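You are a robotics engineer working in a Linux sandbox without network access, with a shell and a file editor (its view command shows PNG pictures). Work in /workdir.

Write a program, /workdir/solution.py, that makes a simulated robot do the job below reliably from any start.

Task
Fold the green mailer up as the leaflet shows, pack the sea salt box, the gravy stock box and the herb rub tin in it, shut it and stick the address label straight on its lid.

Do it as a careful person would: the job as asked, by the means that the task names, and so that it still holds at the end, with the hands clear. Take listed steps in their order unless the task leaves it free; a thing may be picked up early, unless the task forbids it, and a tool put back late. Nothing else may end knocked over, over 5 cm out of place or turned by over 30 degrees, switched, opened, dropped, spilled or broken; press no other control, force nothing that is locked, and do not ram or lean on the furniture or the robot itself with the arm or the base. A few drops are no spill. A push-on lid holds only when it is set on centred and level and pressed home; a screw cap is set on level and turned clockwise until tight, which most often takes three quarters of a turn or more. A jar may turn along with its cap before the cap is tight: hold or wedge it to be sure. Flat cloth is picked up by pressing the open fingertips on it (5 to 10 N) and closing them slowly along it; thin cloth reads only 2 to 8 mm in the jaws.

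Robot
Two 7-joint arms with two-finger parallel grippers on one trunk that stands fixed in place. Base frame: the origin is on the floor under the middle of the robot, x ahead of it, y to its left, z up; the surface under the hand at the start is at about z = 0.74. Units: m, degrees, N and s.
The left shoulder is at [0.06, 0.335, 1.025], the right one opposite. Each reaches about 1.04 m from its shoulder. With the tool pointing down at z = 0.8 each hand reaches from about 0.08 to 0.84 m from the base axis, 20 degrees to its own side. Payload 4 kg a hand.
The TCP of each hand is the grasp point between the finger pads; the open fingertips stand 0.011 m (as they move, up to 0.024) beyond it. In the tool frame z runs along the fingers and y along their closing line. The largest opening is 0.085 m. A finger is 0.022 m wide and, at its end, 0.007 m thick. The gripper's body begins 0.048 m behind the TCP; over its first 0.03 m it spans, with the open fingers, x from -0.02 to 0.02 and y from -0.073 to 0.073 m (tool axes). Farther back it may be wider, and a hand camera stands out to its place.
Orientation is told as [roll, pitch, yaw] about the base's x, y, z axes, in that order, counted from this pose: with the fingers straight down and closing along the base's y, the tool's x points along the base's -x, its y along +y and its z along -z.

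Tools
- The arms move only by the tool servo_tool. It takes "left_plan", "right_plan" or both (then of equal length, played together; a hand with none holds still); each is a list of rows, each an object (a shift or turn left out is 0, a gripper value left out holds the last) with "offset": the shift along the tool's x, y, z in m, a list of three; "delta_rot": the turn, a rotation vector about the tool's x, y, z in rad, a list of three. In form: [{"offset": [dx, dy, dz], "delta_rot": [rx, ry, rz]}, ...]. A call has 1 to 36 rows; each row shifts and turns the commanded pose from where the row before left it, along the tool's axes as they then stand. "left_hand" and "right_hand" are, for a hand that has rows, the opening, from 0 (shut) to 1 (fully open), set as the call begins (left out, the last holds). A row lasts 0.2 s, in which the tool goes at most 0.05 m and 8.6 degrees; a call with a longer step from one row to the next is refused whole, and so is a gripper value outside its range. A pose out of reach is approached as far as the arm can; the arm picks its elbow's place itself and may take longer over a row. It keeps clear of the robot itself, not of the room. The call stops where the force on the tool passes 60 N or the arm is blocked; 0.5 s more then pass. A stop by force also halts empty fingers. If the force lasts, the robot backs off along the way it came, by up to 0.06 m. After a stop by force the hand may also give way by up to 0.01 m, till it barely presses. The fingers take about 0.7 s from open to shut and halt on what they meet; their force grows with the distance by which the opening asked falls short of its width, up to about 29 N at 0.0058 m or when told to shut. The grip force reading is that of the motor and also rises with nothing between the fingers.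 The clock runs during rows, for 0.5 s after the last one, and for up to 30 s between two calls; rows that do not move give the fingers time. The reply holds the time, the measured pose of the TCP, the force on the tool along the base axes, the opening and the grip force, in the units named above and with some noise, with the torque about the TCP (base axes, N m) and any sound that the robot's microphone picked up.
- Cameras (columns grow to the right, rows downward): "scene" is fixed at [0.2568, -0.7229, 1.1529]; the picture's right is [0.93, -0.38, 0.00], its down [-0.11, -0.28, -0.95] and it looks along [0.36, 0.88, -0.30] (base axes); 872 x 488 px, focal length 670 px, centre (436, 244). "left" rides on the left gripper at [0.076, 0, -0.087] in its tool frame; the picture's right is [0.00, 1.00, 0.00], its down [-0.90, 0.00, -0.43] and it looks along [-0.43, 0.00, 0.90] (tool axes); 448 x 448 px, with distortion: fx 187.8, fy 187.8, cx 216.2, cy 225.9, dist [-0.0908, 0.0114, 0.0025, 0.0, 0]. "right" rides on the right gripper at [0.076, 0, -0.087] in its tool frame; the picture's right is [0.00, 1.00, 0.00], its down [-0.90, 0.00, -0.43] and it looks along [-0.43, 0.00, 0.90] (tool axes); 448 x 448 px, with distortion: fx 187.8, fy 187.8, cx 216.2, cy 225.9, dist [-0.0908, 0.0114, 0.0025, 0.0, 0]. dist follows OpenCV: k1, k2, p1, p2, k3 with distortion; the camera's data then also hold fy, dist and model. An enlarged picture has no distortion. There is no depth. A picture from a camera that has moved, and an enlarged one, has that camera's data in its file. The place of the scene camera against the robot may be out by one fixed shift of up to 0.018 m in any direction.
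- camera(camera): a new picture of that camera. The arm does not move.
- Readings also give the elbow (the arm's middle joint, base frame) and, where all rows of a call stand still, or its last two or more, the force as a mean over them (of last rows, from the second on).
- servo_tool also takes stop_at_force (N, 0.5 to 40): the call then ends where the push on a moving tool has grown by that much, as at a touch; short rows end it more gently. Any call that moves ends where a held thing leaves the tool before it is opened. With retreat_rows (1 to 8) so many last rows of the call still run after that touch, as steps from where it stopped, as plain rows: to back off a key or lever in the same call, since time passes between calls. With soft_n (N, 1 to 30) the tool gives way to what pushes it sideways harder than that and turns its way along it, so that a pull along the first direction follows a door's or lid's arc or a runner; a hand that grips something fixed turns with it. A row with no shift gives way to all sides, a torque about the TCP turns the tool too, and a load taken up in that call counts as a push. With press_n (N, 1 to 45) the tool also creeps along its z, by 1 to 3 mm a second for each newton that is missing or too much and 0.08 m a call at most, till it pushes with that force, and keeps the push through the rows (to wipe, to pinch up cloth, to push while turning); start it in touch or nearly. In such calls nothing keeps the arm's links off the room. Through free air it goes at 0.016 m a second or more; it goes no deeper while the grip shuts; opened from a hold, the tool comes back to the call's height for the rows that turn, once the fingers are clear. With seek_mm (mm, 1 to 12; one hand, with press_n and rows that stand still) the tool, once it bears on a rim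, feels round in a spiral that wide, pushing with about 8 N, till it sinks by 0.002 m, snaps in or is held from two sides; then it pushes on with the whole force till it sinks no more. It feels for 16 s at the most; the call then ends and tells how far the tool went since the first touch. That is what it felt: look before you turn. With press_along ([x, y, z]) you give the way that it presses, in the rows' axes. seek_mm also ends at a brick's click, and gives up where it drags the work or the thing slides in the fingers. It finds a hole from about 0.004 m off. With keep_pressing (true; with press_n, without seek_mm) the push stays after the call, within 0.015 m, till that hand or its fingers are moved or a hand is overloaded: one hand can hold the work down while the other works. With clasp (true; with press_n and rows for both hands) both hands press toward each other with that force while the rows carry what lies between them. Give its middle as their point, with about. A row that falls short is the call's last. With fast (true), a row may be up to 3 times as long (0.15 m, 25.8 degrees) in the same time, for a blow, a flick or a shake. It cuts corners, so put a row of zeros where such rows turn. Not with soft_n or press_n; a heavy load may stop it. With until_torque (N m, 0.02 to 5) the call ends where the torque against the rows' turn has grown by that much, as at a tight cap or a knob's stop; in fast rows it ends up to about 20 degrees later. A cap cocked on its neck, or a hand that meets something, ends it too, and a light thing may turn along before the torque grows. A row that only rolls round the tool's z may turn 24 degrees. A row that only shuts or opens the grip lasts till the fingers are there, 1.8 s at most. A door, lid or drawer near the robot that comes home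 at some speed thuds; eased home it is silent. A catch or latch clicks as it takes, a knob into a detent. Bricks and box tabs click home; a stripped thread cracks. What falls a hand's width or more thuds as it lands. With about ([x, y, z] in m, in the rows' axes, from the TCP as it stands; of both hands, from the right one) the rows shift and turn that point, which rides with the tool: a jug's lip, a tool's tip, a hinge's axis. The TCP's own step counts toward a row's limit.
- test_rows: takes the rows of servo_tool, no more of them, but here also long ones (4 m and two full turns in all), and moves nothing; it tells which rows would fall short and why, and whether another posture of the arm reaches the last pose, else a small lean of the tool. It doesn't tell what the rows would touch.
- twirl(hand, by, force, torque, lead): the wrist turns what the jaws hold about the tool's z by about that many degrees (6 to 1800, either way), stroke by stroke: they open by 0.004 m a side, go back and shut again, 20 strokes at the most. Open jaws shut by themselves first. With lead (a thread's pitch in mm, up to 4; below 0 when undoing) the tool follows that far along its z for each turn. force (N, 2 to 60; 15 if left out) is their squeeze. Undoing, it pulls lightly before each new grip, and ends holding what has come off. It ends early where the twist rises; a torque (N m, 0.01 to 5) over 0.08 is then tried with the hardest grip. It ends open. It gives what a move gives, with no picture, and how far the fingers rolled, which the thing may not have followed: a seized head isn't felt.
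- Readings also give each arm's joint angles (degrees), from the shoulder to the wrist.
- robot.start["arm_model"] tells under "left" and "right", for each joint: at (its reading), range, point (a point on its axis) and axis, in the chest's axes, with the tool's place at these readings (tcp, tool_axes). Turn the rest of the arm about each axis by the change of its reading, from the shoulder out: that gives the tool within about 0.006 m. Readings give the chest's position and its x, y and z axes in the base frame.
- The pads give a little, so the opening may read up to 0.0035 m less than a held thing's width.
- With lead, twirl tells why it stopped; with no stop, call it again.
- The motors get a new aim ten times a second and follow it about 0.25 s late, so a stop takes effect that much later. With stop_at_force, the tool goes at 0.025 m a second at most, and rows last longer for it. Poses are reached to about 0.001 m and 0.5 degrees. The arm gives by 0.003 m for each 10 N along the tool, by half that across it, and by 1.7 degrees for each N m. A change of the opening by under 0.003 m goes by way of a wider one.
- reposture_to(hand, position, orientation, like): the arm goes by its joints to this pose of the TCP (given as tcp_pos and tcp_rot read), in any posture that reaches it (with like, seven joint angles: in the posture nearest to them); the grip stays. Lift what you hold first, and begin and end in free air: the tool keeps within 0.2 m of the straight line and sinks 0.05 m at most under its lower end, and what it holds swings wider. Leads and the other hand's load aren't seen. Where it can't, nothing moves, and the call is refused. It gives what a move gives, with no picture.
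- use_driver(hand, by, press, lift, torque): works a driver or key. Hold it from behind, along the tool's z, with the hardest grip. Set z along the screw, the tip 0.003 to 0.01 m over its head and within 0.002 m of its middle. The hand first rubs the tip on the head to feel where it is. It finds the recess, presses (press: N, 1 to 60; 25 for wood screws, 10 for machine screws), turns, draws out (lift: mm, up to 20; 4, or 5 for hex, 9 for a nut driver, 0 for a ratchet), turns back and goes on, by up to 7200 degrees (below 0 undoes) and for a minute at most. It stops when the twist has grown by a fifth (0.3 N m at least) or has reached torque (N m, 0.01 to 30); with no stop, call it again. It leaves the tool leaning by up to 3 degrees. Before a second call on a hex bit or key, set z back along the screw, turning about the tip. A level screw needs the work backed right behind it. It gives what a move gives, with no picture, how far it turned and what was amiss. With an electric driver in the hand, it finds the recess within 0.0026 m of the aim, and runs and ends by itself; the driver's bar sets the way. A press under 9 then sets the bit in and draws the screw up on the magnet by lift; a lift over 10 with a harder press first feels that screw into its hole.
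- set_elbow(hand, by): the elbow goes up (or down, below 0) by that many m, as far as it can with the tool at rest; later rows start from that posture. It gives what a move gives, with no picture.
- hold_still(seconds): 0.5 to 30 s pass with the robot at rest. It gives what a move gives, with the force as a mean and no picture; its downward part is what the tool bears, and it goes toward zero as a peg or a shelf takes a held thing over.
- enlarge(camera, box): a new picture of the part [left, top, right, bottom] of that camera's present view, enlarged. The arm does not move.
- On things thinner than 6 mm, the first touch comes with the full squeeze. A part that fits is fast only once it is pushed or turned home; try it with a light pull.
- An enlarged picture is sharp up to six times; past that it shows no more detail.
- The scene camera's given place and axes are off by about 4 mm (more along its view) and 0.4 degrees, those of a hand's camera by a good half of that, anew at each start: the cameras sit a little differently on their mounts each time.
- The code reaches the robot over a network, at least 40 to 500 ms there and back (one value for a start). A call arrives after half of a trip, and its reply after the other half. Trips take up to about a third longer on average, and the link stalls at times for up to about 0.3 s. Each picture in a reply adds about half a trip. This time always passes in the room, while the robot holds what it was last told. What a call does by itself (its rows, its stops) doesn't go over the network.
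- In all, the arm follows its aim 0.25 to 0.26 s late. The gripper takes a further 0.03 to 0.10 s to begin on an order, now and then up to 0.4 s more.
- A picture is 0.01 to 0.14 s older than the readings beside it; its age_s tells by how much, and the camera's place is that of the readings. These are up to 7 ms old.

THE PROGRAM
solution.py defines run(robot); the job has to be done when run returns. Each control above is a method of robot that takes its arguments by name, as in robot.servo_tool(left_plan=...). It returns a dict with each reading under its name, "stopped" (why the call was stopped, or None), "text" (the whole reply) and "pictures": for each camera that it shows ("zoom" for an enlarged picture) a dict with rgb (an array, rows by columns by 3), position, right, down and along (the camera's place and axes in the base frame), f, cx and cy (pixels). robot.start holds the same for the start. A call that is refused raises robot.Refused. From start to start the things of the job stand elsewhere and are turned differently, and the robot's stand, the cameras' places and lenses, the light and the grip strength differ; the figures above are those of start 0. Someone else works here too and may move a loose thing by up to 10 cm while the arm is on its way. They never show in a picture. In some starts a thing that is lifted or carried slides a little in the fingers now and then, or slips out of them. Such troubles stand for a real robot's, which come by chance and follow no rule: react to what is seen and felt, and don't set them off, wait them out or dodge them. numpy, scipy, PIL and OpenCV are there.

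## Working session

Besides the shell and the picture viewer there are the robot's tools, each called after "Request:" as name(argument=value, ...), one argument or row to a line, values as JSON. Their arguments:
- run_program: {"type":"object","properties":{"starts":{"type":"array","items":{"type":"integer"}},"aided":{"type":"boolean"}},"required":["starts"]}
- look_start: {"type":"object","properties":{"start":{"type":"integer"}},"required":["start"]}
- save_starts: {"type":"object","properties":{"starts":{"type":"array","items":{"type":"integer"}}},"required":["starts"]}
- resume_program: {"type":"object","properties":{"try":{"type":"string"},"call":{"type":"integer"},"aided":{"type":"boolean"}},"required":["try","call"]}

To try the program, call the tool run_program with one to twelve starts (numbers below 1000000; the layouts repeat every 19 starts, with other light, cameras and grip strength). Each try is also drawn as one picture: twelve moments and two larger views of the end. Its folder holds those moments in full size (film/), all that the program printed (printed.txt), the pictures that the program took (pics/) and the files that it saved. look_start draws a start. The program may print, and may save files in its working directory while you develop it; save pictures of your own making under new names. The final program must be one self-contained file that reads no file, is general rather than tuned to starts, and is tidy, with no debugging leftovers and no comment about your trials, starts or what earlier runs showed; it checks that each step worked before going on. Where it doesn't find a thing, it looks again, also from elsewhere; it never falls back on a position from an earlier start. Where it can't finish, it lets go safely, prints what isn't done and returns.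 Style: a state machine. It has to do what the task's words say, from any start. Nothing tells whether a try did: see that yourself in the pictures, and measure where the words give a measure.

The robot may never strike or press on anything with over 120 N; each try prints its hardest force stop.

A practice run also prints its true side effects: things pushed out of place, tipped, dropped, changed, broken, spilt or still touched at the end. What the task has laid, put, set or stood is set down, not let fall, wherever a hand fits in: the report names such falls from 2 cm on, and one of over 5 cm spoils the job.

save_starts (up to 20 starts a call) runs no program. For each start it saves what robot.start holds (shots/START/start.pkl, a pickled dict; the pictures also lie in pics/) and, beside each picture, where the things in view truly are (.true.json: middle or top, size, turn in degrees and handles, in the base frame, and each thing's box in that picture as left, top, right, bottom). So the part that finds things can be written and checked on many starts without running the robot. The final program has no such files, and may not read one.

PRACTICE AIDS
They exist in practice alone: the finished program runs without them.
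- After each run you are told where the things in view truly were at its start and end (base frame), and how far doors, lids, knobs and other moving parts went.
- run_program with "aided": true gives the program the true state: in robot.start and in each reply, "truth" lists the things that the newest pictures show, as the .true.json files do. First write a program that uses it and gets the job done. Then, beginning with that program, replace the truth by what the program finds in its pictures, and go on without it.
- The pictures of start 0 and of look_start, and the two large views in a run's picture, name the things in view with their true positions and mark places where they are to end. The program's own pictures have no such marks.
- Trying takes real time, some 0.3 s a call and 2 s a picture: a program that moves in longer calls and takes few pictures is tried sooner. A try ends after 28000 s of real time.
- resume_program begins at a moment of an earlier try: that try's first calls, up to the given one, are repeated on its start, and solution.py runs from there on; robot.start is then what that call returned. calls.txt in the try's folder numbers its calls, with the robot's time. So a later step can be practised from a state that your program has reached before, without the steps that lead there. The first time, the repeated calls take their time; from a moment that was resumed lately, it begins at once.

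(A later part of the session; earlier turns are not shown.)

```bash
cd /workdir && cat src/i_pack.py src/j_shut.py
```

```text
# ---------------------------------------------------------------------------- packing

class Packer(Folder):
    """Sets the goods side by side on the mailer's floor."""

    def beside_box(self, lean=0, tip=None):
        return self.box.aim((-0.28, -0.03, 0.12), TO_FRONT, (0, -lean), tip)

    def put_in(self, good, lean):
        arms, tip = self.arms, fingertips(good.width)
        u, v = good.place

        def at(w, v=v, u=u):
            return self.box.aim((u, v - good.hold_at, w + CARD), TO_FRONT, (0, -lean), tip)

        arms.go("left", self.beside_box(lean, tip), at(0.115, -0.02, -0.17))
        self.locate()
        arms.go("left", at(0.115, -0.02), at(0.083, 0))
        arms.settle("left")
        arms.go("left", at(0.05), step=0.02)
        self.set_down(good, at)
        if good.push_to is not None:
            side = np.sign(good.push_to)

            def behind(u, w, clear=0.0):
                return self.box.aim((u - side * (good.width / 2 + PAD_THICKNESS + clear), v, w), TO_FRONT, (side * -4, -lean))

            arms.go("left", *[behind(u, 0.04, 0.008)] * 3, grip=0.0, step=0.015)
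            if not arms.go("left", behind(u, 0.016, 0.006), step=0.005, stop_at_force=5):
                arms.go("left", behind(good.push_to, 0.016), step=0.005, stop_at_force=5)
            self.note("pushed", ["left"])
            arms.shift("left", self.box.axes @ vec(-side * 0.006, 0, 0.014))
        arms.go("left", at(0.068, 0), at(0.115, -0.02))

    def is_inside(self, good):
        """Look into the mailer from above for a good."""
        self.arms.go("left", *[self.box.aim((0, -0.02, 0.12), TO_FRONT)] * 2, grip=FULL_OPENING)
        views = self.look()
        self.locate(views)
        chart = self.table.chart
        floor = chart.paint([MAILER.outlines(state_of(self.box, self.folds.values()))[0]])
        shown = floor * (chart.votes(views[:1], good.shape.colour, self.z + CARD + good.height) > 0)
        area = cv2.morphologyEx(shown, cv2.MORPH_OPEN, np.ones((3, 3))).sum() * chart.cell ** 2
        self.note(f"area {area * 1e4:.0f}", [])
        self.arms.go("left", self.beside_box())
        return area > 0.6 * good.width * good.height

    def pack(self, good):
        for hand in HANDS:
            if abs(self.box.to_local(self.arms.tip(hand))[0]) < 0.2:
                self.withdraw(hand)
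        if self.failures and self.is_inside(good):
            return
        self.arms.go("left", self.beside_box())
        grasp = self.pick(good, self.packing_leans(good))
        if not grasp:
            self.park(good, self.box.to_base(FINGER_ROOM))
            grasp = self.pick(good, self.packing_leans(good))
        if not grasp:
            raise Trouble(f"the {good.name} cannot be taken so that it goes in")
        self.put_in(good, grasp.lean)
        if not self.is_inside(good):
            raise Trouble(f"the {good.name} is not in the mailer")


# ---------------------------------------------------------------------------- shutting

LID_HINGE = vec(0, 0.062, WALL + HINGE_W)
RIM = 0.0765


def ray(angle):
    """A direction across the mailer: 0 is toward the back, 90 up and 180 toward the front."""
    return vec(0, cos(angle), sin(angle))


def on_lid(lid, along, above=0.0):
    """A point of the lid, where that points along the ray `lid`."""
    return LID_HINGE + along * ray(lid) + above * ray(lid - 90)


def on_tuck(lid, tuck, along, above=0.0):
    """A point of the tuck flap, where that is folded by the angle `tuck`."""
    return on_lid(lid, LID) + along * ray(lid + tuck) + above * ray(lid + tuck - 90)


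class Shutter(Packer):
    """Folds the lid's wings and tuck flap and shuts the lid."""

    def lid_angle(self):
        return self.folds["back"] + self.folds["lid"]

    def bear_down(self, hand, force, stiffness):
        """Lower a hand that is on the mailer till it presses with that force; tells how far it went."""
        total = 0
        for _ in range(4):
            missing = force - self.arms.force(hand)[2]
            if missing < 0.25 * force:
                return total
            aim = self.arms.aim(hand)
            drop = min(missing / stiffness, 0.006)
            self.arms.go(hand, *[aim._replace(point=aim.point - vec(0, 0, drop))] * 3)
            total += drop
        raise Trouble("the mailer could not be held down")

    def hold_rim(self, hand, camera, lean):
        """Hold the mailer down by the top of a side wall."""
        arms, side = self.arms, SIDE[hand]
        up = pose_of(self.box.aim((0, 0, 0), camera, (side * lean, 0)))[1][2]
        tip = fingertips(0, *-np.sign(up[:2].round(2)) * (PAD_HALF_WIDTH, PAD_THICKNESS))

        def at(out, up):
            return self.box.aim((side * (0.0945 + out), -0.03, RIM + up), camera, (side * lean, 0), tip)

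        arms.go(hand, at(0.12, 0.04), at(0, 0.008), grip=0.0)
        arms.settle(hand)
        arms.go(hand, at(0, 0.003), *[at(0, -0.003)] * 3, step=0.005)
        self.bear_down(hand, 16, 2200)
        self.note("rim held")

    def leave_rim(self, hand):
        self.arms.shift(hand, vec(0, 0, 0.02), step=0.012)
        self.arms.shift(hand, self.box.axes @ vec(SIDE[hand] * 0.12, 0, 0.03))

    def tuck_hold(self, hand, lid, tuck, out=0.0, sag=0.0):
        """The aim of a level hand that holds the end of the tuck flap."""
        side = SIDE[hand]
        point = on_tuck(lid, tuck, 0.032) + vec(side * (0.062 + out), 0, 0) - sag * ray(lid)
        return self.box.aim(point, 90 - side * (180 - lid - tuck), (side * 90, 0))

    def take_tuck(self, hand, lid, tuck, opening):
        arms = self.arms
        arms.go(hand, self.tuck_hold(hand, lid, tuck, 0.11), self.tuck_hold(hand, lid, tuck, 0.04), grip=opening)
        arms.settle(hand)
        arms.go(hand, self.tuck_hold(hand, lid, tuck), step=0.02)
        arms.stay(hand, 3, grip=0.0)
        self.note("tuck taken")
        if not 0.001 < arms.opening(hand) < 0.008:
            raise Trouble("the tuck flap is not in the hand")

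    def leave_tuck(self, hand):
        self.arms.stay(hand, 2, grip=0.022)
        self.arms.shift(hand, self.box.axes @ vec(SIDE[hand] * 0.12, 0, 0))

    def fold_wing(self, hand, lid):
        """Push a wing round till it nearly lies on the lid."""
        arms, box, side = self.arms, self.box, SIDE[hand]
        outward, inward = vec(side, 0, 0), ray(lid + 90)

        def at(a, radius=0.05):
            normal = sin(a) * outward - cos(a) * inward
            point = on_lid(lid, 0.062) + WING_HINGE * outward + radius * (cos(a) * outward + sin(a) * inward)
            point += (HINGE_W + PAD_HALF_WIDTH * abs(cos(a))) * normal
            return box.aim(point, TO_BACK, (side * 80, np.interp(a, [0, 90, 170], [10, 0, -16])))

        arms.go(hand, at(-15, 0.14), at(-30, 0.06), grip=0.0)
        arms.settle(hand)
        arms.go(hand, *[at(a) for a in sweep(-25, 172, 12)], step=0.012)
        self.note("wing pushed")
        arms.go(hand, *[at(a) for a in sweep(172, 70, 15)], at(70)._replace(point=at(70).point + box.axes @ outward * 0.1), step=0.02)
        self.note("wing folded")

    def fold_flaps(self):
        arms = self.arms
        self.hold_rim("right", TO_FRONT, 25)
        if self.locate() > 0.01:
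            raise Trouble("the mailer has moved")
        self.change_posture("left", LEVEL)
        self.take_tuck("left", self.lid_angle(), self.folds["tuck"], 0.075)
        creasing = [self.tuck_hold("left", 90, f, sag=0.002) for f in sweep(self.folds["tuck"], 115, 8)]
        self.expect({"tuck": (55, 5), "lid": (90 - self.folds["back"], 4), "left wing": (87, 6), "right wing": (87, 6)})
        arms.go("left", *creasing)
        self.note("rolled")
        arms.go("left", *[self.tuck_hold("left", 90, f) for f in sweep(115, 55, 8)])
        self.bear_down("left", 9, 1500)
        self.leave_rim("right")
        self.change_posture("right", LEVEL)
        self.note("borne")
        self.fold_wing("right", 90)
        self.take_tuck("right", 90, 55, 0.022)
        self.bear_down("right", 9, 1500)
        self.leave_tuck("left")
        self.note("swapped")
        self.fold_wing("left", 90)
        self.locate(held=True)
        for hand in HANDS:
            self.require(hand + " wing", 72)

    def astride(self, lid, tuck, clear=0.0):
        """The right hand with one fingertip on the lid and one on the tuck flap, and its opening."""
        back = on_lid(lid, LID - 0.048, HINGE_W + clear)
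        front = on_tuck(lid, tuck, np.interp(tuck, [62, 110], [0.036, 0.025]), HINGE_W + clear)
        opening = np.linalg.norm(back - front)
        lean = np.degrees(np.arctan2(front[2] - back[2], back[1] - front[1]))
        return self.box.aim((back + front) / 2, TO_RIGHT, (0, lean), fingertips(opening)), opening

    def shut_lid(self):
        arms, box = self.arms, self.box
        self.hold_rim("left", 25, 82)
        start = 90
        if arms.opening("right") > 0.01:
            start = min(self.lid_angle(), 145)
            self.take_tuck("right", start, self.folds["tuck"], 0.05)
        self.expect({"lid": (90, 3), "back": (90, 2), "tuck": (88, 2), "left wing": (90, 1), "right wing": (90, 1)})
        arms.go("right", *[self.tuck_hold("right", a, np.interp(a, [90, 145], [55, 65])) for a in sweep(start, 145, 3)], step=0.012)
        self.note("lid 145")
        arms.go("right", *[self.tuck_hold("right", a, 62) for a in sweep(145, 120, 5)], step=0.02)
        self.leave_tuck("right")
        self.note("let go")
        self.change_posture("right", UPRIGHT)
        aim, opening = self.astride(138, 62, 0.004)

        def nearing(lid, along):
            return aim._replace(point=aim.point + box.axes @ (on_lid(lid, along) - on_lid(138, LID - 0.048)))

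        arms.go("right", box.aim((0.15, 0, 0.28), TO_RIGHT), nearing(105, LID + 0.04), grip=opening)
        arms.settle("right")
        arms.go("right", *[nearing(a, np.interp(a, [108, 138], [LID - 0.012, LID - 0.048])) for a in sweep(108, 138, 4)], step=0.012)
        self.note("astride")
        for tuck in (78, 94, 110):
            aim, opening = self.astride(138, tuck)
            arms.go("right", aim, aim, grip=opening)
        self.note("tucked")
        arms.go("right", *[self.astride(a, 110)[0] for a in sweep(138, 165, 2)], step=0.005)
        self.note("lid 165")

        def pressing(lid, lean):
            tip = fingertips(0.075, y=-0.075 / 2)
            return box.aim(on_lid(lid, LID - 0.048, HINGE_W), TO_RIGHT, (0, lean), tip)

        arms.go("right", pressing(165, -15), pressing(165, -5), grip=0.075, step=0.008)
        self.note("opened")
        arms.go("right", *[pressing(a, 0) for a in sweep(165, 184, 2.5)], *[pressing(184, 0)] * 2, step=0.005)
        self.note("lid 184", ["right"])
        arms.shift("right", vec(0, 0, 0.06), step=0.012)
        arms.shift("right", box.axes @ vec(0.2, 0, 0))
        self.leave_rim("left")
        self.locate()
        self.require("lid", 85)
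```

```bash
cd /workdir && cat src/k_label.py src/l_job.py dev.py
```

```text
# ---------------------------------------------------------------------------- the label

LABEL_THIRD = 2 * LABEL_HALF / 3
LABEL_PLACE = vec(0.027, 0.003, 0.074)
LAYING_TILT = 22
# Where the label has to hang over its place, and how, for it to land there.
HANGING, HANGING_TURN, HANGING_SLOPES = (0.005, -0.002, 0.028), 2, (26, 10)
APPROACH = (0.05, -0.04, 0.03), (0, -0.025, 0)
LIFT = (-0.005, 0, 0.04), (0, -0.02, 0.1)


def label_hold(label, slant, offset=(0, 0, 0), tilt=0):
    """The aim of a level hand that pinches the label's front right corner, which peels off most easily.

    The hand comes from the front at a slant of 0 and from the right at 90; `tilt` raises its side.
    """
    bend, pinch = vec(1, -1, 0) * LABEL_THIRD / 2, vec(0.026 + 0.004 * cos(slant), -0.037, 0)
    raised = turn(label.axes[:, 1], -tilt)
    axes = raised @ pose_of(label.aim((0, 0, 0), slant, 90 * vec(sin(slant), -cos(slant))))[1]
    tip = label.to_base(bend + offset) + raised @ label.axes @ (pinch - bend)
    return aim_of((tip - axes @ fingertips(), axes), fingertips())


def label_place(box):
    return Frame(*box.to_base(LABEL_PLACE), box.yaw)


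class Labeller(Shutter):
    """Peels the label off its feeder and sticks it on the lid."""

    def label_plan(self):
        """A slant at which the right hand reaches both the label and the lid, and where the mailer has to be for it."""
        room, plans = self.table.room(self.feeder()), []
        for slant, dx, dy in product(range(40, 86, 5), np.arange(0, 0.2, 0.02), np.arange(0, 0.15, 0.03)):
            box = Frame(*self.box.origin + (dx, dy, 0), WORK_YAW if dx or dy else self.box.yaw)
            aims = [label_hold(self.label, slant, offset) for offset in ((0, 0, 0), *APPROACH, *LIFT)]
            aims += [label_hold(label_place(box), slant, (0, 0, w), LAYING_TILT) for w in (0, 0.09)]
            wrists = np.array([wrist_of(aim) for aim in aims])
            reach = np.linalg.norm(wrists - SHOULDER["right"], axis=1)
            crowding = 0.02 - self.table.chart.read(room, box.to_base(patch(-0.15, 0.15, -0.06, 0.06))).min()
            lack = max(0, reach.max() - 0.7, 0.275 - reach.min(), 0.22 - wrists[:, 0].min(), crowding)
            plans.append((50 * lack + np.hypot(dx, dy) + 0.05 * bool(dx or dy) + 0.001 * abs(slant - 80), slant, box))
        return min(plans, key=lambda plan: plan[0])[1:]

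    def label_at(self, frame, views, raised=(0, 0), spread=(0.003, 0.003, 0.001, 2, 0, 0)):
        """The label's state close to a frame, or None if it is not there."""
        state, _, share = LABEL.fit(state_of(frame, raised), vec(*spread), views)
        self.note(f"label {share:.2f} {mm(frame.to_local(state[:3]))} {state[3] - frame.yaw:.1f}", [])
        return state if share > GOOD_MATCH else None

    def sight_label(self, views):
        """Find the label on its feeder."""
        label = self.find_label(views, self.near(self.label))
        if not label:
            label = next(filter(None, (self.find_label(views, self.work_area()) for views in self.overlook())), None)
        self.seen(LABEL, label)
        if not label:
            raise Trouble("the label is not to be seen on its feeder")
        self.label = label

    def ready_box(self):
        """Slide the shut mailer to where the label can be laid on it."""
        for _ in range(4):
            views = next(self.overlook(1))
            self.locate(views)
            self.sight_label(views)
            self.slant, goal = self.label_plan()
            if np.linalg.norm(goal.origin - self.box.origin) < 0.001:
                return
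            first, last = state_of(self.box), state_of(Frame(*goal.origin + (0.01, 0, 0), goal.yaw))
            self.slide([frame_of(first + (last - first) * share) for share in np.linspace(0, 1, 9)], HALF_LENGTH + HINGE_W, 0, 0.05)
        raise Trouble("the mailer could not be brought within reach of the label")

    def peel_label(self):
        arms = self.arms

        def at(offset=(0, 0, 0)):
            return label_hold(self.label, self.slant, offset)

        watching = BASE.aim(self.label.origin + (-0.04, 0.2, 0.12), 90, (0, 30))
        self.travel({"left": watching, "right": self.label.aim((0, -0.06, 0.08), self.slant)}, 0.2, dict.fromkeys(HANDS, FULL_OPENING))
        self.sight_label(self.look())
        arms.go("right", at((0.06, -0.06, 0.06)), *map(at, APPROACH), grip=0.016)
        state = self.label_at(self.label, self.look(("left", "scene")))
        if state is None or np.linalg.norm(state[:3] - self.label.origin) > 0.005:
            raise Trouble("the label has moved")
        arms.settle("right")
        arms.go("right", at(), step=0.015)
        arms.stay("right", 4, grip=0.0)
        self.note("pinched")
        if arms.opening("right") > 0.003:
            raise Trouble("the fingers did not close on the label")
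        arms.go("right", *[at((0, 0, 0.01))] * 3, step=0.002)
        self.note("lifted")
        if arms.force("right")[2] < -4:
            arms.go("right", at(), step=0.003)
            raise Trouble("the label does not peel off")
        arms.go("right", *map(at, LIFT), step=0.012)
        self.note("peeled")
        state = self.label_at(self.label, self.look(("left", "scene")))
        if state is not None and np.linalg.norm(state[:3] - self.label.origin) < 0.005:
            raise Trouble("the label is still on its feeder")

    def hanging_label(self, wanted):
        """The state of the label as it hangs from the hand over the lid."""
        views = self.look(("left", "scene"))
        spread, fits = vec(0.008, 0.008, 0.004, 6, 4, 4), []
        for u, v, turned in product((0, -0.012, 0.012), (0, -0.012, 0.012), (0, -12, 12)):
            fits.append(LABEL.fit(vec(*wanted.to_base((u, v, 0)), wanted.yaw + turned, *HANGING_SLOPES), spread, views))
            if fits[-1][2] > 0.75:
                break
        state, _, share = max(fits, key=lambda fit: fit[2])
        self.hanging(state, share, wanted)
        if share < GOOD_MATCH:
            raise Trouble("the label is not seen hanging from the hand")
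        return state

    def lay_label(self):
        arms = self.arms

        def at(w):
            return label_hold(laid, self.slant, (0, 0, w), LAYING_TILT)

        def pressing(u, v, w, lean=(-40, 10)):
            return place.aim((u, v, w), TO_BACK, lean)

        laid = place = label_place(self.box)
        arms.go("left", place.aim((-0.12, 0, 0.11), TO_LEFT, (-15, 0)))
        arms.go("right", at(0.09))
        arms.settle("right")
        self.locate()
        laid = place = label_place(self.box)
        wanted = Frame(*place.to_base(HANGING), place.yaw + HANGING_TURN)
        for _ in range(3):
            arms.go("right", at(0.04), at(0.04), step=0.01)
            state = self.hanging_label(wanted)
            off, turned = (wanted.origin - state[:3]) * (1, 1, 0), wrap(wanted.yaw - state[3], 90)
            laid = Frame(*laid.origin + off, laid.yaw + turned)
            if np.linalg.norm(off) < 0.004 and abs(turned) < 3:
                break
        arms.go("right", at(0.035))
        arms.go("right", at(0.003), at(0.003), step=0.008)
        self.note("laid")
        arms.go("left", pressing(-0.06, 0, 0.08), pressing(0, 0.003, 0.015), grip=0.0)
        arms.settle("left")
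        arms.go("left", *[pressing(0, 0.003, -0.003)] * 2, step=0.005)
        self.bear_down("left", 10, 2000)
        arms.stay("right", 4, grip=0.008)
        back = vec(*-pose_of(at(0))[1][:2, 2], 0.2)
        arms.shift("right", 0.036 * back, step=0.004)
        self.note("let go")
        arms.shift("right", 0.05 * back + (0, 0, 0.07))
        arms.shift("left", vec(0, 0, 0.012), step=0.008)

    def press_label(self):
        """Press the label down all over and see that it lies straight on the lid."""
        arms, place = self.arms, label_place(self.box)
        spots = [(0, 0), (0, 1), (-1, 1), (-1, 0), (-1, -1), (0, -1), (1, -1), (1, 0), (1, 1)]
        arms.go("left", place.aim((0, 0, 0.02), TO_BACK), grip=0.0)
        arms.settle("left")
        for u, v in LABEL_THIRD * np.array(spots):
            arms.go("left", *[place.aim((u, v, w), TO_BACK) for w in (0.012, -0.003, -0.003)], step=0.01)
            self.note("pressed", ["left"])
            arms.go("left", place.aim((u, v, 0.012), TO_BACK), step=0.01)
        views = next(self.overlook(1))
        self.locate(views)
        place = label_place(self.box)
        state, _, share = LABEL.fit(state_of(place, (0, 0)), vec(0.006, 0.006, 0.002, 4, 0, 0), views)
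        self.final(state, share, place)
        if share < GOOD_MATCH or abs(state[3] - place.yaw) > 8:
            print("The label is not seen lying straight on the lid.")


# ---------------------------------------------------------------------------- the job

MOST_FAILURES = 3


class Job(Labeller):
    """The state machine: a state is a step, which ends in its successor or in another try."""

    def __init__(self, robot):
        super().__init__(robot)
        self.failures = 0
        self.states = {
            "find the things": self.survey,
            "slide the blank to the table's edge": self.place_blank,
            "crease the back wall": self.crease_back,
            "crease the front wall": self.crease_front,
            "stand the front wall up": partial(self.stand_wall, "front"),
            "stand the back wall up": partial(self.stand_wall, "back"),
            "fold the right ears in": partial(self.fold_ears, "right"),
            "fold the left ears in": partial(self.fold_ears, "left"),
            "raise the left side": partial(self.raise_side, "left"),
            "lock the left side": partial(self.lock_side, "left"),
            "raise the right side": partial(self.raise_side, "right"),
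            "lock the right side": partial(self.lock_side, "right"),
            **{f"pack the {good.name}": partial(self.pack, good) for good in GOODS},
            "fold the lid's flaps": self.fold_flaps,
            "shut the lid": self.shut_lid,
            "bring the mailer within reach of the label": self.ready_box,
            "peel the label": self.peel_label,
            "lay the label on the lid": self.lay_label,
            "press the label down": self.press_label,
        }

    def find_all(self, views, first_time):
        """Find every thing, the mailer still flat; tells whether all were there."""
        self.box = self.find_blank(views, calibrate=first_time)
        if not self.box:
            return False
        if first_time:
            blank = MAILER.outlines(state_of(self.box, self.folds.values()))
            self.table = Table([view for view in views if view.camera in HANDS], self.z, blank)
        self.places = {good.name: self.find_good(good, views, self.work_area()) for good in GOODS}
        self.label = self.find_label(views, self.work_area())
        if not (self.label and all(self.places.values())):
            return False
        self.table.forget(self.label.to_base((0, 0.03, 0)), 0.14)
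        for place in self.places.values():
            self.table.forget(place.origin, 0.062)
        return True

    def survey(self):
        at_start = [View(camera, self.robot.start["pictures"][camera], self.mounts[camera]) for camera in HANDS if not self.failures]
        for hand in HANDS:
            self.arms.reposture(hand, VANTAGES[0][hand], UPRIGHT)
        for views in islice(self.overlook(), 1, None):
            if self.find_all(at_start + views, True):
                self.feel_table()
                self.box = self.find_blank(at_start + views, calibrate=True) or self.box
                return
        raise Trouble("not all things are to be seen")

    def place_blank(self):
        for attempt in range(7):
            if (attempt or self.failures) and not any(self.find_all(views, False) for views in self.overlook(1)):
                raise Trouble("not all things are to be seen")
            goal = self.work_place()
            off = self.box.origin - goal.origin
            there = abs(off[0]) < 0.006 and abs(off[1]) < 0.012 and abs(wrap(self.box.yaw - goal.yaw)) < 2.5
            route = [self.box] if there else self.route_to(goal)
            swept = [frame.to_base(np.vstack([OUTLINE, CLASP_POINTS])) for frame in route]
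            keep_out = np.vstack(swept + [route[-1].to_base(FINGER_ROOM)])
            self.planned(goal, route)
            for good in GOODS:
                if np.linalg.norm((keep_out - self.places[good.name].origin)[:, :2], axis=1).min() < (0.038 if there else 0.045):
                    self.stand_aside()
                    self.park(good, keep_out)
            if there:
                return
            self.slide(route, EAR_END, CLASP_V, 0.0003)
        raise Trouble("the blank does not go where it is wanted")

    def let_go(self):
        """Set down what is carried, and draw both hands back the way they point and out to the sides."""
        arms = self.arms
        if arms.load:
            arms.load = None
            arms.shift("left", vec(0, 0, self.z - arms.tip("left")[2]), step=0.005, stop_at_force=3)
        for hand in ("right", "left"):
            if self.box and arms.tip(hand)[2] < self.z + 0.27:
                arms.stay(hand, 3, grip=min(arms.opening(hand) + 0.015, FULL_OPENING))
                arms.shift(hand, -0.07 * arms.pose(hand)[1][:, 2], step=0.015)
                now = arms.aim(hand)
                u, v, w = self.box.to_local(now.point)
                if abs(wrap(self.box.yaw - WORK_YAW)) < 45:
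                    u = SIDE[hand] * max(0.28, SIDE[hand] * u)
                arms.go(hand, now._replace(point=now.point + (0, 0, max(0, 0.11 - w))), now._replace(point=self.box.to_base((u, v, max(w, 0.13)))))
                arms.go(hand, BASE.aim(self.box.to_base((u, -0.02, 0.15)), 150))

    def run(self):
        names = list(self.states)
        state = names[0]
        while state:
            try:
                self.entering(state)
                self.states[state]()
                state, self.failures = dict(zip(names, names[1:])).get(state), 0
            except (Trouble, self.robot.Refused) as trouble:
                print(f"Could not {state}: {trouble}.")
                self.failed(trouble)
                self.failures += 1
                try:
                    self.let_go()
                    if names.index(state) > 1:
                        self.locate()
                except (Trouble, self.robot.Refused) as trouble:
                    print(f"While letting go: {trouble}.")
                if self.failures == MOST_FAILURES:
                    print("Not done: " + "; ".join(names[names.index(state):]) + ".")
                    return
        print("The mailer is folded, packed, shut and labelled.")


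def run(robot):
    Job(robot).run()
# ---- dev shim
import builtins,time,json,pickle,sys,types
T0=time.time();_st=open('locates.pkl','wb')
_m=sys.modules['devpick']=types.ModuleType('devpick')
for _c in (Frame,Table,Chart): _c.__module__='devpick';setattr(_m,_c.__name__,_c)
np.set_printoptions(precision=4,suppress=True,linewidth=220)
_jt=open('joints.txt','w');_log=open('log.txt','w');_tr=open('truth.jsonl','w')
def log(*a): builtins.print(*a,file=_log,flush=True)
SHORT={'back wall':'B','front wall':'F','lid':'L','tuck flap':'T','left back ear':'lbe','left front ear':'lfe','right back ear':'rbe','right front ear':'rfe','left outer wall':'lo','left wall top':'lt','left inner wall':'li','right outer wall':'ro','right wall top':'rt','right inner wall':'ri','left lid wing':'lw','right lid wing':'rw'}
LOOK=False;HIDE=();STOP=None;RESUME=None;CHEAT=False
class Spy:
    def __init__(s,robot): s.r=robot;s.start=robot.start;s.Refused=robot.Refused;s.T={};s.fresh=set();s.n=0;s.tag='';s.see(robot.start);s.sc=(robot.start.get('pictures') or {}).get('scene')
    def see(s,r):
        if r.get('truth'): s.fresh=set();_tr.write(json.dumps([s.n,s.tag,r['truth']],default=lambda a:np.asarray(a).tolist())+'\n');_tr.flush()
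        for t in r.get('truth') or []:
            n=t['name'].replace('green mailer ','');s.T[n]=t;s.fresh.add(n)
    def __getattr__(s,name):
        def f(**kw):
            r=getattr(s.r,name)(**kw);s.n+=1;s.see(r)
            if name not in('camera','enlarge'): builtins.print(s.n,name[:5],*[str(np.round(r[h+'_joint angles']).astype(int).tolist()).replace(' ','')+f" {r[h+'_elbow'][2]:.2f}" for h in HANDS],s.tag,file=_jt,flush=True)
            if name not in('camera','enlarge'):
                extra=[l for l in r['text'].split('\n') if not l.startswith(('clock','left_','right_','chest','left joints allow','right joints allow','truth')) and 'as much as was asked' not in l]
                if extra: log('   >>',s.n,' | '.join(extra)[:260])
            return r
        return f
TRUE={'back':'back wall','front':'front wall','tuck':'tuck flap','lid':'lid'}
for h in HANDS: TRUE.update({h+' wall':h+' outer wall',h+' top':h+' wall top',h+' inner':h+' inner wall',h+' wing':h+' lid wing',h+' front ear':h+' front ear',h+' back ear':h+' back ear'})
def mm(x): return str((np.asarray(x)*1e3).round().astype(int).tolist()).replace(' ','')
class Stop(Exception): pass
class Dev(Job):
    def look(s,cameras=CAMERAS):
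        sp=s.robot;got=set();out=[]
        for c in cameras: out+=Job.look(s,(c,));got|=sp.fresh
        sp.fresh=got;return out
    def dump(s,tag):
        pickle.dump(dict(tag=tag,n=s.robot.n,reading={k:v for k,v in s.arms.reading.items() if k.startswith(HANDS)},**{k:v for k,v in s.__dict__.items() if k not in('robot','arms','states','table')}),_st);_st.flush()
    def locate(s,views=None,held=False):
        views=views or s.look();s.dump('held' if held else 'locate');return Job.locate(s,views,held)
    def checked(s,state,doubt,share,tries):
        sp=s.robot;m=sp.T.get('green mailer');o=f"  loc #{sp.n} s{share:.2f} n{tries}"
        if not m: log(o,mm(state[:2]),f'{state[3]:.1f}',*[f"{SHORT[TRUE[c]]}{a:.0f}" for c,a in zip(CREASES,state[4:]) if abs(a)>1.5]);return state,doubt,share
        e=state[:2]-m['centre'][:2];ey=wrap(state[3]-m['yaw']);bad=np.linalg.norm(e)>.004 or abs(ey)>2 or share<GOOD_MATCH
        o+=f" e{mm(e)},{ey:.1f}{'' if 'green mailer' in sp.fresh else '~'} moved{mm(s.box.to_local(m['centre'])[:2])}"
        for k,c in enumerate(CREASES):
            t=sp.T.get(TRUE[c]);f=TRUE[c] in sp.fresh
            if t and f and (abs(t['now']-state[4+k])>5 or c in s.unfolded): o+=f" {SHORT[TRUE[c]]}{state[4+k]:.0f}/{t['now']:.0f}"
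            elif c in s.unfolded: o+=f" {SHORT[TRUE[c]]}{state[4+k]:.0f}/?"
            if t and f and abs(t['now']-state[4+k])>10: o+='!'
        if bad and CHEAT and 'green mailer' in sp.fresh: state[:2]=m['centre'][:2];state[3]=m['yaw'];share=1;o+=' FALLBACK'
        log(o+' BAD'*bool(bad));return state,doubt,share
    def seen(s,g,f):
        sp=s.robot;n='address label' if g is LABEL else g.name;t=sp.T.get(n)
        log(f"  saw {n[:5]} #{sp.n}",f and (mm(f.origin),round(f.yaw),'box',mm(s.box.to_local(f.origin)[:2])),t and f and ('e',mm(f.origin[:2]-t['centre'][:2]),round(wrap(f.yaw-t['yaw'],180),1)),t and not f and (t['centre'],n in sp.fresh))
    def hanging(s,state,share,place):
        sp=s.robot;t=sp.T.get('address label');s.dump('hanging')
        log('  hanging',sp.n,mm(place.to_local(state[:3])),(state[3:]-(place.yaw,0,0)).round(1),f's{share:.2f}',t and (mm(place.to_local(t['centre'])),round(t['yaw']-place.yaw),t['tilt']))
    def final(s,state,share,place):
        t=s.robot.T.get('address label');log('  final label',mm(place.to_local(state[:3])),f'{state[3]-place.yaw:.1f} s{share:.2f}',t and (mm(place.to_local(t['centre'])),round(t['yaw']-place.yaw),t['tilt'],mm(vec(*t['foot_top_z'])-place.origin[2])))
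    def planned(s,goal,route): log(f'  plan z{s.z:.4f} at',mm(s.box.origin[:2]),round(s.box.yaw,1),'goal',mm(goal.origin[:2]),len(route))
    skip=()
    def entering(s,state):
        if state in s.skip: return
        s.robot.tag=state;log(f"== {state} #{s.robot.n} t{s.arms.reading['clock']:.0f} real{time.time()-T0:.0f}")
        pickle.dump({k:v for k,v in s.__dict__.items() if k not in('robot','arms','states')}|{'commanded':s.arms.commanded},open(f'state_{s.robot.n}.pkl','wb'))
        if state==STOP: raise Stop
    def resume(s,run,n,state):
        d=pickle.load(open(f'/workdir/runs/{run}/state_{n}.pkl','rb'));s.arms.commanded=d.pop('commanded');s.__dict__.update(d);s.robot.n=n;s.failures=0
        names=list(s.states);s.first=state=[x for x in names if x.startswith(state)][0]
        for x in names[:names.index(state)]: s.states[x]=lambda:None
        s.skip=names[:names.index(state)]
    def failed(s,t):
        log('TROUBLE',t)
        if s.box: s.note('at',joints=True,look=True);s.snap()
    def note(s,tag,hands=HANDS,joints=False,look=False):
        sp=s.robot;look=look or LOOK
        if look: sp.camera(camera='scene')
        m=sp.T.get('green mailer');out=[f"   {tag} #{sp.n}"]
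        for h in hands:
            out.append(f"{h[0]}{mm(s.box.to_local(s.arms.tip(h)))} F{(s.arms.force(h)@s.box.axes).round().astype(int).tolist()} o{s.arms.opening(h)*1e3:.0f}".replace(', ',','))
            if joints: out.append(str(np.round(s.arms.reading[h+'_joint angles']).astype(int).tolist()).replace(' ',''))
        if m and look:
            out.append(f"box{mm(s.box.to_local(m['centre']))} y{m['yaw']-s.box.yaw:.0f} t{m['tilt']}")
            out.append(' '.join(f"{v}{'=' if k in sp.fresh else '~'}{sp.T[k]['now']:.0f}" for k,v in SHORT.items() if k in sp.T and v not in HIDE and abs(sp.T[k]['now'])>1.5))
        log(*out)
    def snap(s,P=(0,0,.06),size=.25):
        sp=s.robot
        if sp.sc is None: sp.sc=sp.camera(camera='scene')['pictures']['scene']
        c=sp.sc;d=s.box.to_base(P)-c['position'];z=d@c['along'];u=c['f']*(d@c['right'])/z+c['cx'];v=c['f']*(d@c['down'])/z+c['cy'];w=size*c['f']/z;h=w*488/872
        sp.enlarge(camera='scene',box=[int(max(0,u-w)),int(max(0,v-h)),int(min(872,u+w)),int(min(488,v+h))])
def run(robot):
    j=Dev(Spy(robot))
    if RESUME: j.resume(*RESUME)
    try: j.run()
    except Stop: log('stopped')
```

```bash
cd /workdir && sed -n '/== raise the left/,$p' runs/065_start3/log.txt | cut -c1-250; echo; awk '$1>=150' runs/065_start3/joints.txt | head -70
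```

```text
== raise the left side #163 t285 real721
   back #165 l[-116,56,150] F[-1,0,0] o0
  loc #169 s0.68 n1 e[0,1],-0.6 moved[1,0] B92/92 lfe82/88
   pushed 0.0040 #172 l[-263,-12,0] F[-4,1,2] o25 r[48,-59,46] F[1,-1,10] o3
   pushed 0.0051 #173 l[-263,-12,0] F[-5,1,3] o25 r[48,-59,46] F[1,-1,8] o3
   handed #174 l[-258,-15,11] F[-3,0,0] o25 r[49,-59,45] F[3,-1,9] o3
   raised #175 l[-88,-14,131] F[-1,0,1] o25
   creased #176 l[-67,-14,58] F[5,0,10] o25
   released #177 l[-228,-16,127] F[0,0,1] o28
  loc #180 s0.65 n1 e[0,0],-0.7 moved[0,1] lo50/? lt53/52 li16/23
== lock the left side #180 t322 real832
   up #183 l[-83,-5,80] F[-1,-1,0] o55
   0.056 #184 l[-77,-5,67] F[-1,-1,0] o55
   0.05 #185 l[-81,-3,56] F[0,1,1] o46
   0.044 #186 l[-84,-4,45] F[1,-1,1] o36
   0.028 #187 l[-88,-4,29] F[2,0,2] o26
   squeezed #188 l[-91,-4,30] F[3,-1,2] o19
   rock0 #189 l[-91,-4,30] F[0,0,2] o19
   >> 190 left hand out of reach, approached as far as the arm can: row 2 (row 2: the arm would meet the other arm; short by 0.002 m and 4.0 degrees)
TROUBLE the left hand could not reach its aim
   at #191 l[-91,-3,31] F[-4,0,6] o19 [58,46,53,112,-46,48,-161] r[48,-59,45] F[-1,0,9] o3 [55,40,11,96,-10,44,-127] box[0,0,2] y-0 t0 B=89 F=90 lbe=93 lfe=93 rbe=88 rfe=89 lo=90 lt=76 li=94
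   >> 194 right hand out of reach, approached as far as the arm can: row 3 (row 3: the arm would meet the other arm; short by 0.007 m and 0.0 degrees)
== lock the left side #194 t347 real881
  loc #205 s0.60 n8 e[0,0],-0.1 moved[5,-1] lo92/? lt40/76! li57/?
   holding #208 l[-243,-23,115] F[1,0,1] o14 r[52,-58,44] F[3,-1,12] o3
  loc #211 s0.60 n1 e[0,0],-0.2 moved[-1,1]
   up #213 l[-79,-6,75] F[1,0,0] o55
   0.056 #214 l[-77,-6,64] F[-1,0,1] o55
   0.05 #215 l[-80,-6,51] F[0,-1,0] o45
   0.044 #216 l[-85,-6,42] F[0,0,0] o35
   >> 217 heard: click, click
   0.028 #217 l[-89,-6,25] F[0,0,0] o26
   squeezed #218 l[-95,-5,25] F[-2,0,0] o10
   rock0 #219 l[-95,-5,25] F[3,-1,1] o10
   >> 220 left hand out of reach, approached as far as the arm can: row 2 (row 2: the arm would meet the other arm; short by 0.002 m and 4.0 degrees)
   rock-9 #220 l[-96,-4,26] F[-1,-1,2] o11
   rock10 #221 l[-97,-6,25] F[4,1,-5] o13
   >> 222 left hand out of reach, approached as far as the arm can: row 3 (row 3: the arm would meet the other arm; short by 0.003 m and 7.0 degrees)
TROUBLE the left hand could not reach its aim
   at #223 l[-97,-5,27] F[-5,1,3] o11 [54,43,44,111,-37,43,-170] r[51,-58,45] F[1,-1,12] o3 [70,44,37,98,-34,49,-107] box[-1,1,3] y0 t1 B=89 F=90 lbe~90 lfe=90 rbe=88 rfe=89 lo=90 lt=81 li=99
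  loc #235 s0.63 n1 e[0,1],0.1 moved[2,1] lo91/90 lt46/81! li65/98!

152 servo [33,45,55,91,-39,65,-150] 1.31 [54,40,11,96,-10,44,-127] 1.35 fold the left ears in
153 servo [2,65,28,80,-67,86,-129] 1.20 [54,40,11,96,-10,44,-127] 1.35 fold the left ears in
154 servo [7,53,21,126,-100,66,-79] 1.28 [54,40,11,96,-10,44,-127] 1.35 fold the left ears in
155 servo [2,54,26,114,-75,71,-101] 1.27 [54,40,11,96,-10,44,-127] 1.35 fold the left ears in
156 servo [-6,50,30,110,-64,79,-104] 1.29 [54,40,11,96,-10,44,-127] 1.35 fold the left ears in
157 servo [-11,56,25,144,-84,67,-57] 1.26 [54,40,11,96,-10,44,-127] 1.35 fold the left ears in
158 servo [8,56,23,111,-67,74,-116] 1.26 [54,40,11,96,-10,44,-127] 1.34 fold the left ears in
159 servo [0,53,24,121,-75,69,-94] 1.28 [54,40,11,96,-10,44,-127] 1.35 fold the left ears in
160 servo [-8,48,29,116,-62,76,-99] 1.31 [54,40,11,96,-10,44,-127] 1.35 fold the left ears in
164 servo [9,60,21,47,-36,103,-84] 1.23 [54,40,11,96,-10,44,-127] 1.34 raise the left side
165 servo [14,46,24,74,-33,92,-76] 1.32 [54,40,11,96,-10,44,-127] 1.34 raise the left side
166 servo [24,27,36,115,-23,45,-66] 1.40 [54,40,11,96,-10,44,-127] 1.34 raise the left side
170 servo [24,28,36,115,-23,45,-66] 1.40 [54,40,11,96,-10,44,-127] 1.34 raise the left side
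171 servo [13,38,24,120,-30,29,-46] 1.35 [54,40,11,96,-10,44,-127] 1.34 raise the left side
172 servo [14,38,23,121,-31,28,-46] 1.35 [54,40,11,96,-10,44,-127] 1.34 raise the left side
173 servo [14,38,23,121,-31,28,-46] 1.35 [54,40,11,96,-10,44,-127] 1.34 raise the left side
174 servo [21,37,32,122,-38,30,-47] 1.36 [55,40,11,96,-10,44,-127] 1.34 raise the left side
175 servo [55,28,45,109,-24,53,-85] 1.40 [55,40,11,96,-10,44,-127] 1.34 raise the left side
176 servo [15,35,18,121,-64,46,-36] 1.36 [55,40,11,96,-10,44,-127] 1.34 raise the left side
177 servo [19,22,34,116,-29,51,-58] 1.41 [55,40,11,96,-10,44,-127] 1.34 raise the left side
181 servo [45,32,63,118,-36,52,-143] 1.38 [55,40,11,96,-10,44,-127] 1.34 lock the left side
182 servo [5,43,38,116,-63,74,-107] 1.33 [55,40,11,96,-10,44,-127] 1.34 lock the left side
183 servo [17,41,35,120,-72,67,-112] 1.34 [55,40,11,96,-10,44,-127] 1.34 lock the left side
184 servo [36,37,41,119,-63,53,-132] 1.36 [55,40,11,96,-10,44,-127] 1.34 lock the left side
185 servo [48,38,47,116,-54,48,-148] 1.35 [55,40,11,96,-10,44,-127] 1.34 lock the left side
186 servo [57,43,52,112,-46,48,-160] 1.33 [55,40,11,96,-10,44,-127] 1.34 lock the left side
187 servo [56,44,50,113,-48,46,-158] 1.32 [55,40,11,96,-10,44,-127] 1.34 lock the left side
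188 servo [55,44,51,114,-49,47,-156] 1.32 [55,40,11,96,-10,44,-127] 1.34 lock the left side
189 servo [55,44,51,114,-49,47,-156] 1.32 [55,40,11,96,-10,44,-127] 1.34 lock the left side
190 servo [58,46,53,112,-46,48,-161] 1.31 [55,40,11,96,-10,44,-127] 1.34 lock the left side
193 servo [59,46,54,112,-46,48,-162] 1.31 [54,40,11,96,-11,44,-127] 1.34 lock the left side
194 servo [59,46,54,112,-46,48,-162] 1.31 [25,43,-37,94,31,54,-162] 1.33 lock the left side
195 servo [51,35,70,118,-38,54,-143] 1.37 [25,43,-37,94,31,54,-162] 1.33 lock the left side
196 servo [51,35,70,118,-37,54,-143] 1.37 [-19,66,-93,107,67,86,62] 1.20 lock the left side
197 servo [51,35,70,118,-37,54,-143] 1.37 [-19,71,-97,106,70,91,93] 1.17 lock the left side
198 servo [51,35,70,118,-37,54,-143] 1.37 [-14,49,-93,74,51,103,115] 1.31 lock the left side
199 repos [51,35,70,118,-37,54,-143] 1.37 [20,23,-10,73,4,85,62] 1.41 lock the left side
200 servo [51,35,70,118,-37,54,-143] 1.37 [4,30,-29,107,19,48,138] 1.39 lock the left side
201 servo [51,35,70,118,-37,54,-143] 1.37 [68,31,42,109,-26,50,-102] 1.38 lock the left side
202 servo [51,35,70,118,-37,54,-143] 1.37 [74,39,41,96,-29,56,-112] 1.35 lock the left side
206 servo [51,35,70,118,-37,54,-143] 1.37 [71,44,38,98,-33,50,-108] 1.32 lock the left side
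207 servo [51,35,70,118,-37,54,-143] 1.37 [70,44,37,98,-33,50,-108] 1.33 lock the left side
208 servo [51,35,70,118,-37,54,-143] 1.37 [70,44,37,98,-34,50,-108] 1.32 lock the left side
212 servo [11,43,44,117,-64,74,-108] 1.33 [70,44,37,98,-34,49,-107] 1.32 lock the left side
213 servo [24,42,40,120,-73,68,-114] 1.34 [70,44,37,98,-34,49,-107] 1.32 lock the left side
214 servo [42,39,47,118,-63,54,-134] 1.35 [70,44,37,98,-34,49,-107] 1.32 lock the left side
215 servo [54,42,52,115,-54,50,-150] 1.34 [70,44,37,98,-34,49,-108] 1.32 lock the left side
216 servo [57,43,49,111,-41,46,-167] 1.33 [70,44,37,98,-34,49,-107] 1.32 lock the left side
217 servo [56,44,47,112,-43,44,-165] 1.32 [70,44,37,98,-34,49,-107] 1.32 lock the left side
218 servo [54,43,47,113,-44,44,-163] 1.33 [70,44,37,98,-34,49,-108] 1.32 lock the left side
219 servo [54,43,46,113,-44,44,-163] 1.33 [70,44,37,98,-34,49,-107] 1.32 lock the left side
220 servo [53,42,42,111,-34,42,-172] 1.33 [70,44,37,98,-34,49,-107] 1.33 lock the left side
221 servo [40,38,33,116,-44,37,-158] 1.35 [70,44,37,98,-34,49,-107] 1.32 lock the left side
222 servo [54,43,44,111,-37,43,-170] 1.33 [70,44,37,98,-34,49,-107] 1.32 lock the left side
225 servo [54,43,44,111,-37,43,-170] 1.33 [70,44,37,98,-34,49,-107] 1.33 lock the left side
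226 servo [54,43,44,111,-37,43,-170] 1.33 [64,35,26,94,-18,54,-121] 1.37 lock the left side
227 servo [54,43,44,111,-37,43,-170] 1.33 [45,20,30,117,-13,46,-97] 1.42 lock the left side
228 servo [54,43,44,111,-37,43,-170] 1.33 [0,23,-26,107,13,52,118] 1.41 lock the left side
229 servo [56,44,45,111,-36,44,-172] 1.33 [0,23,-26,107,13,52,118] 1.42 lock the left side
230 servo [69,46,68,107,-42,61,-165] 1.31 [0,23,-26,107,13,52,118] 1.42 lock the left side
231 servo [49,35,72,114,-34,56,-142] 1.37 [0,23,-26,107,13,52,118] 1.41 lock the left side
232 servo [44,26,64,114,-27,57,-117] 1.40 [0,23,-26,107,13,52,118] 1.41 lock the left side
```

```bash
cd /workdir && sed -n '/== raise the left/,$p' runs/065_start6/log.txt | cut -c1-250
```

```text
== raise the left side #134 t238 real628
   back #136 l[-116,55,149] F[0,1,0] o0
  loc #140 s0.75 n1 e[0,0],0.2 moved[0,0] B93/92
   pushed 0.0040 #143 l[-264,-10,0] F[-3,0,4] o25 r[51,-59,47] F[1,-1,14] o3
   pushed 0.0059 #144 l[-263,-10,0] F[-6,1,5] o25 r[51,-59,47] F[0,-1,14] o3
   handed #145 l[-258,-14,7] F[-5,1,0] o25 r[51,-59,47] F[2,-1,14] o4
   raised #146 l[-89,-14,131] F[-1,0,0] o25
   creased #147 l[-66,-14,58] F[6,1,9] o25
   released #148 l[-228,-12,126] F[0,0,1] o28
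  loc #151 s0.75 n1 e[1,1],-0.1 moved[1,0] lo50/? lt52/51 li23/23
== lock the left side #151 t271 real749
   up #154 l[-82,-5,78] F[-1,1,-1] o55
   0.056 #155 l[-77,-4,66] F[0,0,1] o55
   0.05 #156 l[-80,-4,55] F[0,0,1] o45
   0.044 #157 l[-84,-4,44] F[1,0,2] o35
   0.028 #158 l[-89,-3,27] F[0,-1,2] o27
   squeezed #159 l[-90,-3,28] F[3,0,3] o21
TROUBLE the inner wall did not roll in
   at #160 l[-90,-3,28] F[3,0,3] o21 [69,53,57,100,-54,58,-172] r[51,-59,47] F[-1,-2,12] o3 [28,33,-8,113,7,34,-129] box[0,-1,1] y0 t0 B=90 F=90 L~-4 lbe=90 lfe=90 rbe=86 rfe=85 lo=89 lt=87 li=80
  loc #172 s0.70 n1 e[1,1],0.1 moved[0,-1] lo51/90! lt77/77 li74/102!
== lock the left side #172 t307 real838
  loc #179 s0.68 n1 e[0,0],0.1 moved[1,-1] lo57/90!
   holding #182 l[-242,-19,108] F[0,-1,0] o27 r[51,-59,45] F[3,-3,15] o3
  loc #185 s0.71 n1 e[1,1],-0.0 moved[0,-1] li69/101!
   up #187 l[-80,-2,77] F[0,-1,0] o55
   0.056 #188 l[-77,-4,66] F[-1,0,0] o55
   0.05 #189 l[-80,-4,53] F[0,-1,0] o45
   0.044 #190 l[-85,-3,43] F[0,1,0] o35
   0.028 #191 l[-90,-4,27] F[0,-1,0] o26
   >> 192 heard: click, click
   squeezed #192 l[-94,-4,27] F[0,1,0] o10
   rock0 #193 l[-94,-4,27] F[4,0,0] o10
   done #195 l[-96,-5,101] F[1,0,1] o30
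  loc #199 s0.70 n1 e[0,0],0.2 moved[1,0]
== raise the right side #199 t344 real902
  loc #206 s0.69 n1 e[0,1],-0.6 moved[0,0]
   holding #209 l[-51,-59,47] F[-2,0,10] o3 r[240,-20,109] F[0,0,0] o33
  loc #212 s0.68 n1 e[1,1],0.2 moved[2,0]
   pushed 0.0040 #215 l[-52,-60,47] F[-2,1,9] o3 r[263,-12,0] F[7,1,0] o25
   handed #216 l[-52,-60,47] F[-3,0,9] o3 r[258,-15,11] F[2,0,0] o26
   raised #217 r[86,-15,133] F[2,0,2] o25
   creased #218 r[66,-14,56] F[-4,1,6] o25
   released #219 r[228,-14,126] F[0,0,0] o28
  loc #222 s0.61 n2 e[1,1],-0.7 moved[0,0] ro51/? rt54/51 ri18/23
== lock the right side #222 t394 real978
   up #225 r[80,-5,77] F[0,0,1] o55
   0.056 #226 r[76,-4,65] F[1,0,0] o55
   0.05 #227 r[78,-5,54] F[0,0,1] o46
   0.044 #228 r[84,-5,44] F[0,0,2] o34
   0.028 #229 r[88,-4,29] F[0,0,2] o26
   squeezed #230 r[91,-5,29] F[-2,-1,4] o22
TROUBLE the inner wall did not roll in
   at #231 l[-51,-61,46] F[-1,0,8] o3 [71,44,42,102,-38,49,-103] r[91,-5,29] F[-2,-1,4] o22 [-6,49,-50,106,50,49,112] box[1,-1,1] y1 t0 B~90 F=90 L~-4 lbe~90 lfe=90 rbe=90 rfe=90 lo=90 lt=81 li=98 ro=89 rt=90 ri=75
  loc #243 s0.66 n1 e[1,1],0.6 moved[1,-2] ro50/50 rt18/55! ri76/38!
== lock the right side #243 t429 real1041
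  loc #249 s0.69 n1 e[1,0],0.2 moved[1,-1] rt12/55! ri81/38!
   holding #252 l[-52,-60,45] F[-4,-2,11] o3 r[240,-17,112] F[0,-1,0] o41
  loc #255 s0.67 n1 e[1,1],-0.0 moved[1,-1] rt6/55! ri82/38!
   up #257 r[82,-4,79] F[3,1,3] o58
   0.056 #258 r[82,-3,67] F[10,1,5] o61
   0.05 #259 r[88,-2,56] F[15,2,6] o53
   0.044 #260 r[94,-2,49] F[16,2,9] o55
   0.028 #261 r[94,-2,33] F[10,1,4] o60
   squeezed #262 r[95,-2,32] F[4,2,4] o59
TROUBLE the inner wall did not roll in
   at #263 l[-53,-60,45] F[-6,-3,14] o3 [71,44,42,102,-38,49,-103] r[95,-2,32] F[4,2,4] o59 [-2,45,-41,107,42,44,120] box[-2,0,2] y1 t0 B~90 F=90 L~-4 lbe~90 lfe~90 rbe=93 rfe=93 lo=90 lt=81 li=98 ro=90 rt=97 ri=64
  loc #275 s0.68 n1 e[0,2],-0.4 moved[0,0] ro50/51 rt20/56! ri76/38!
```

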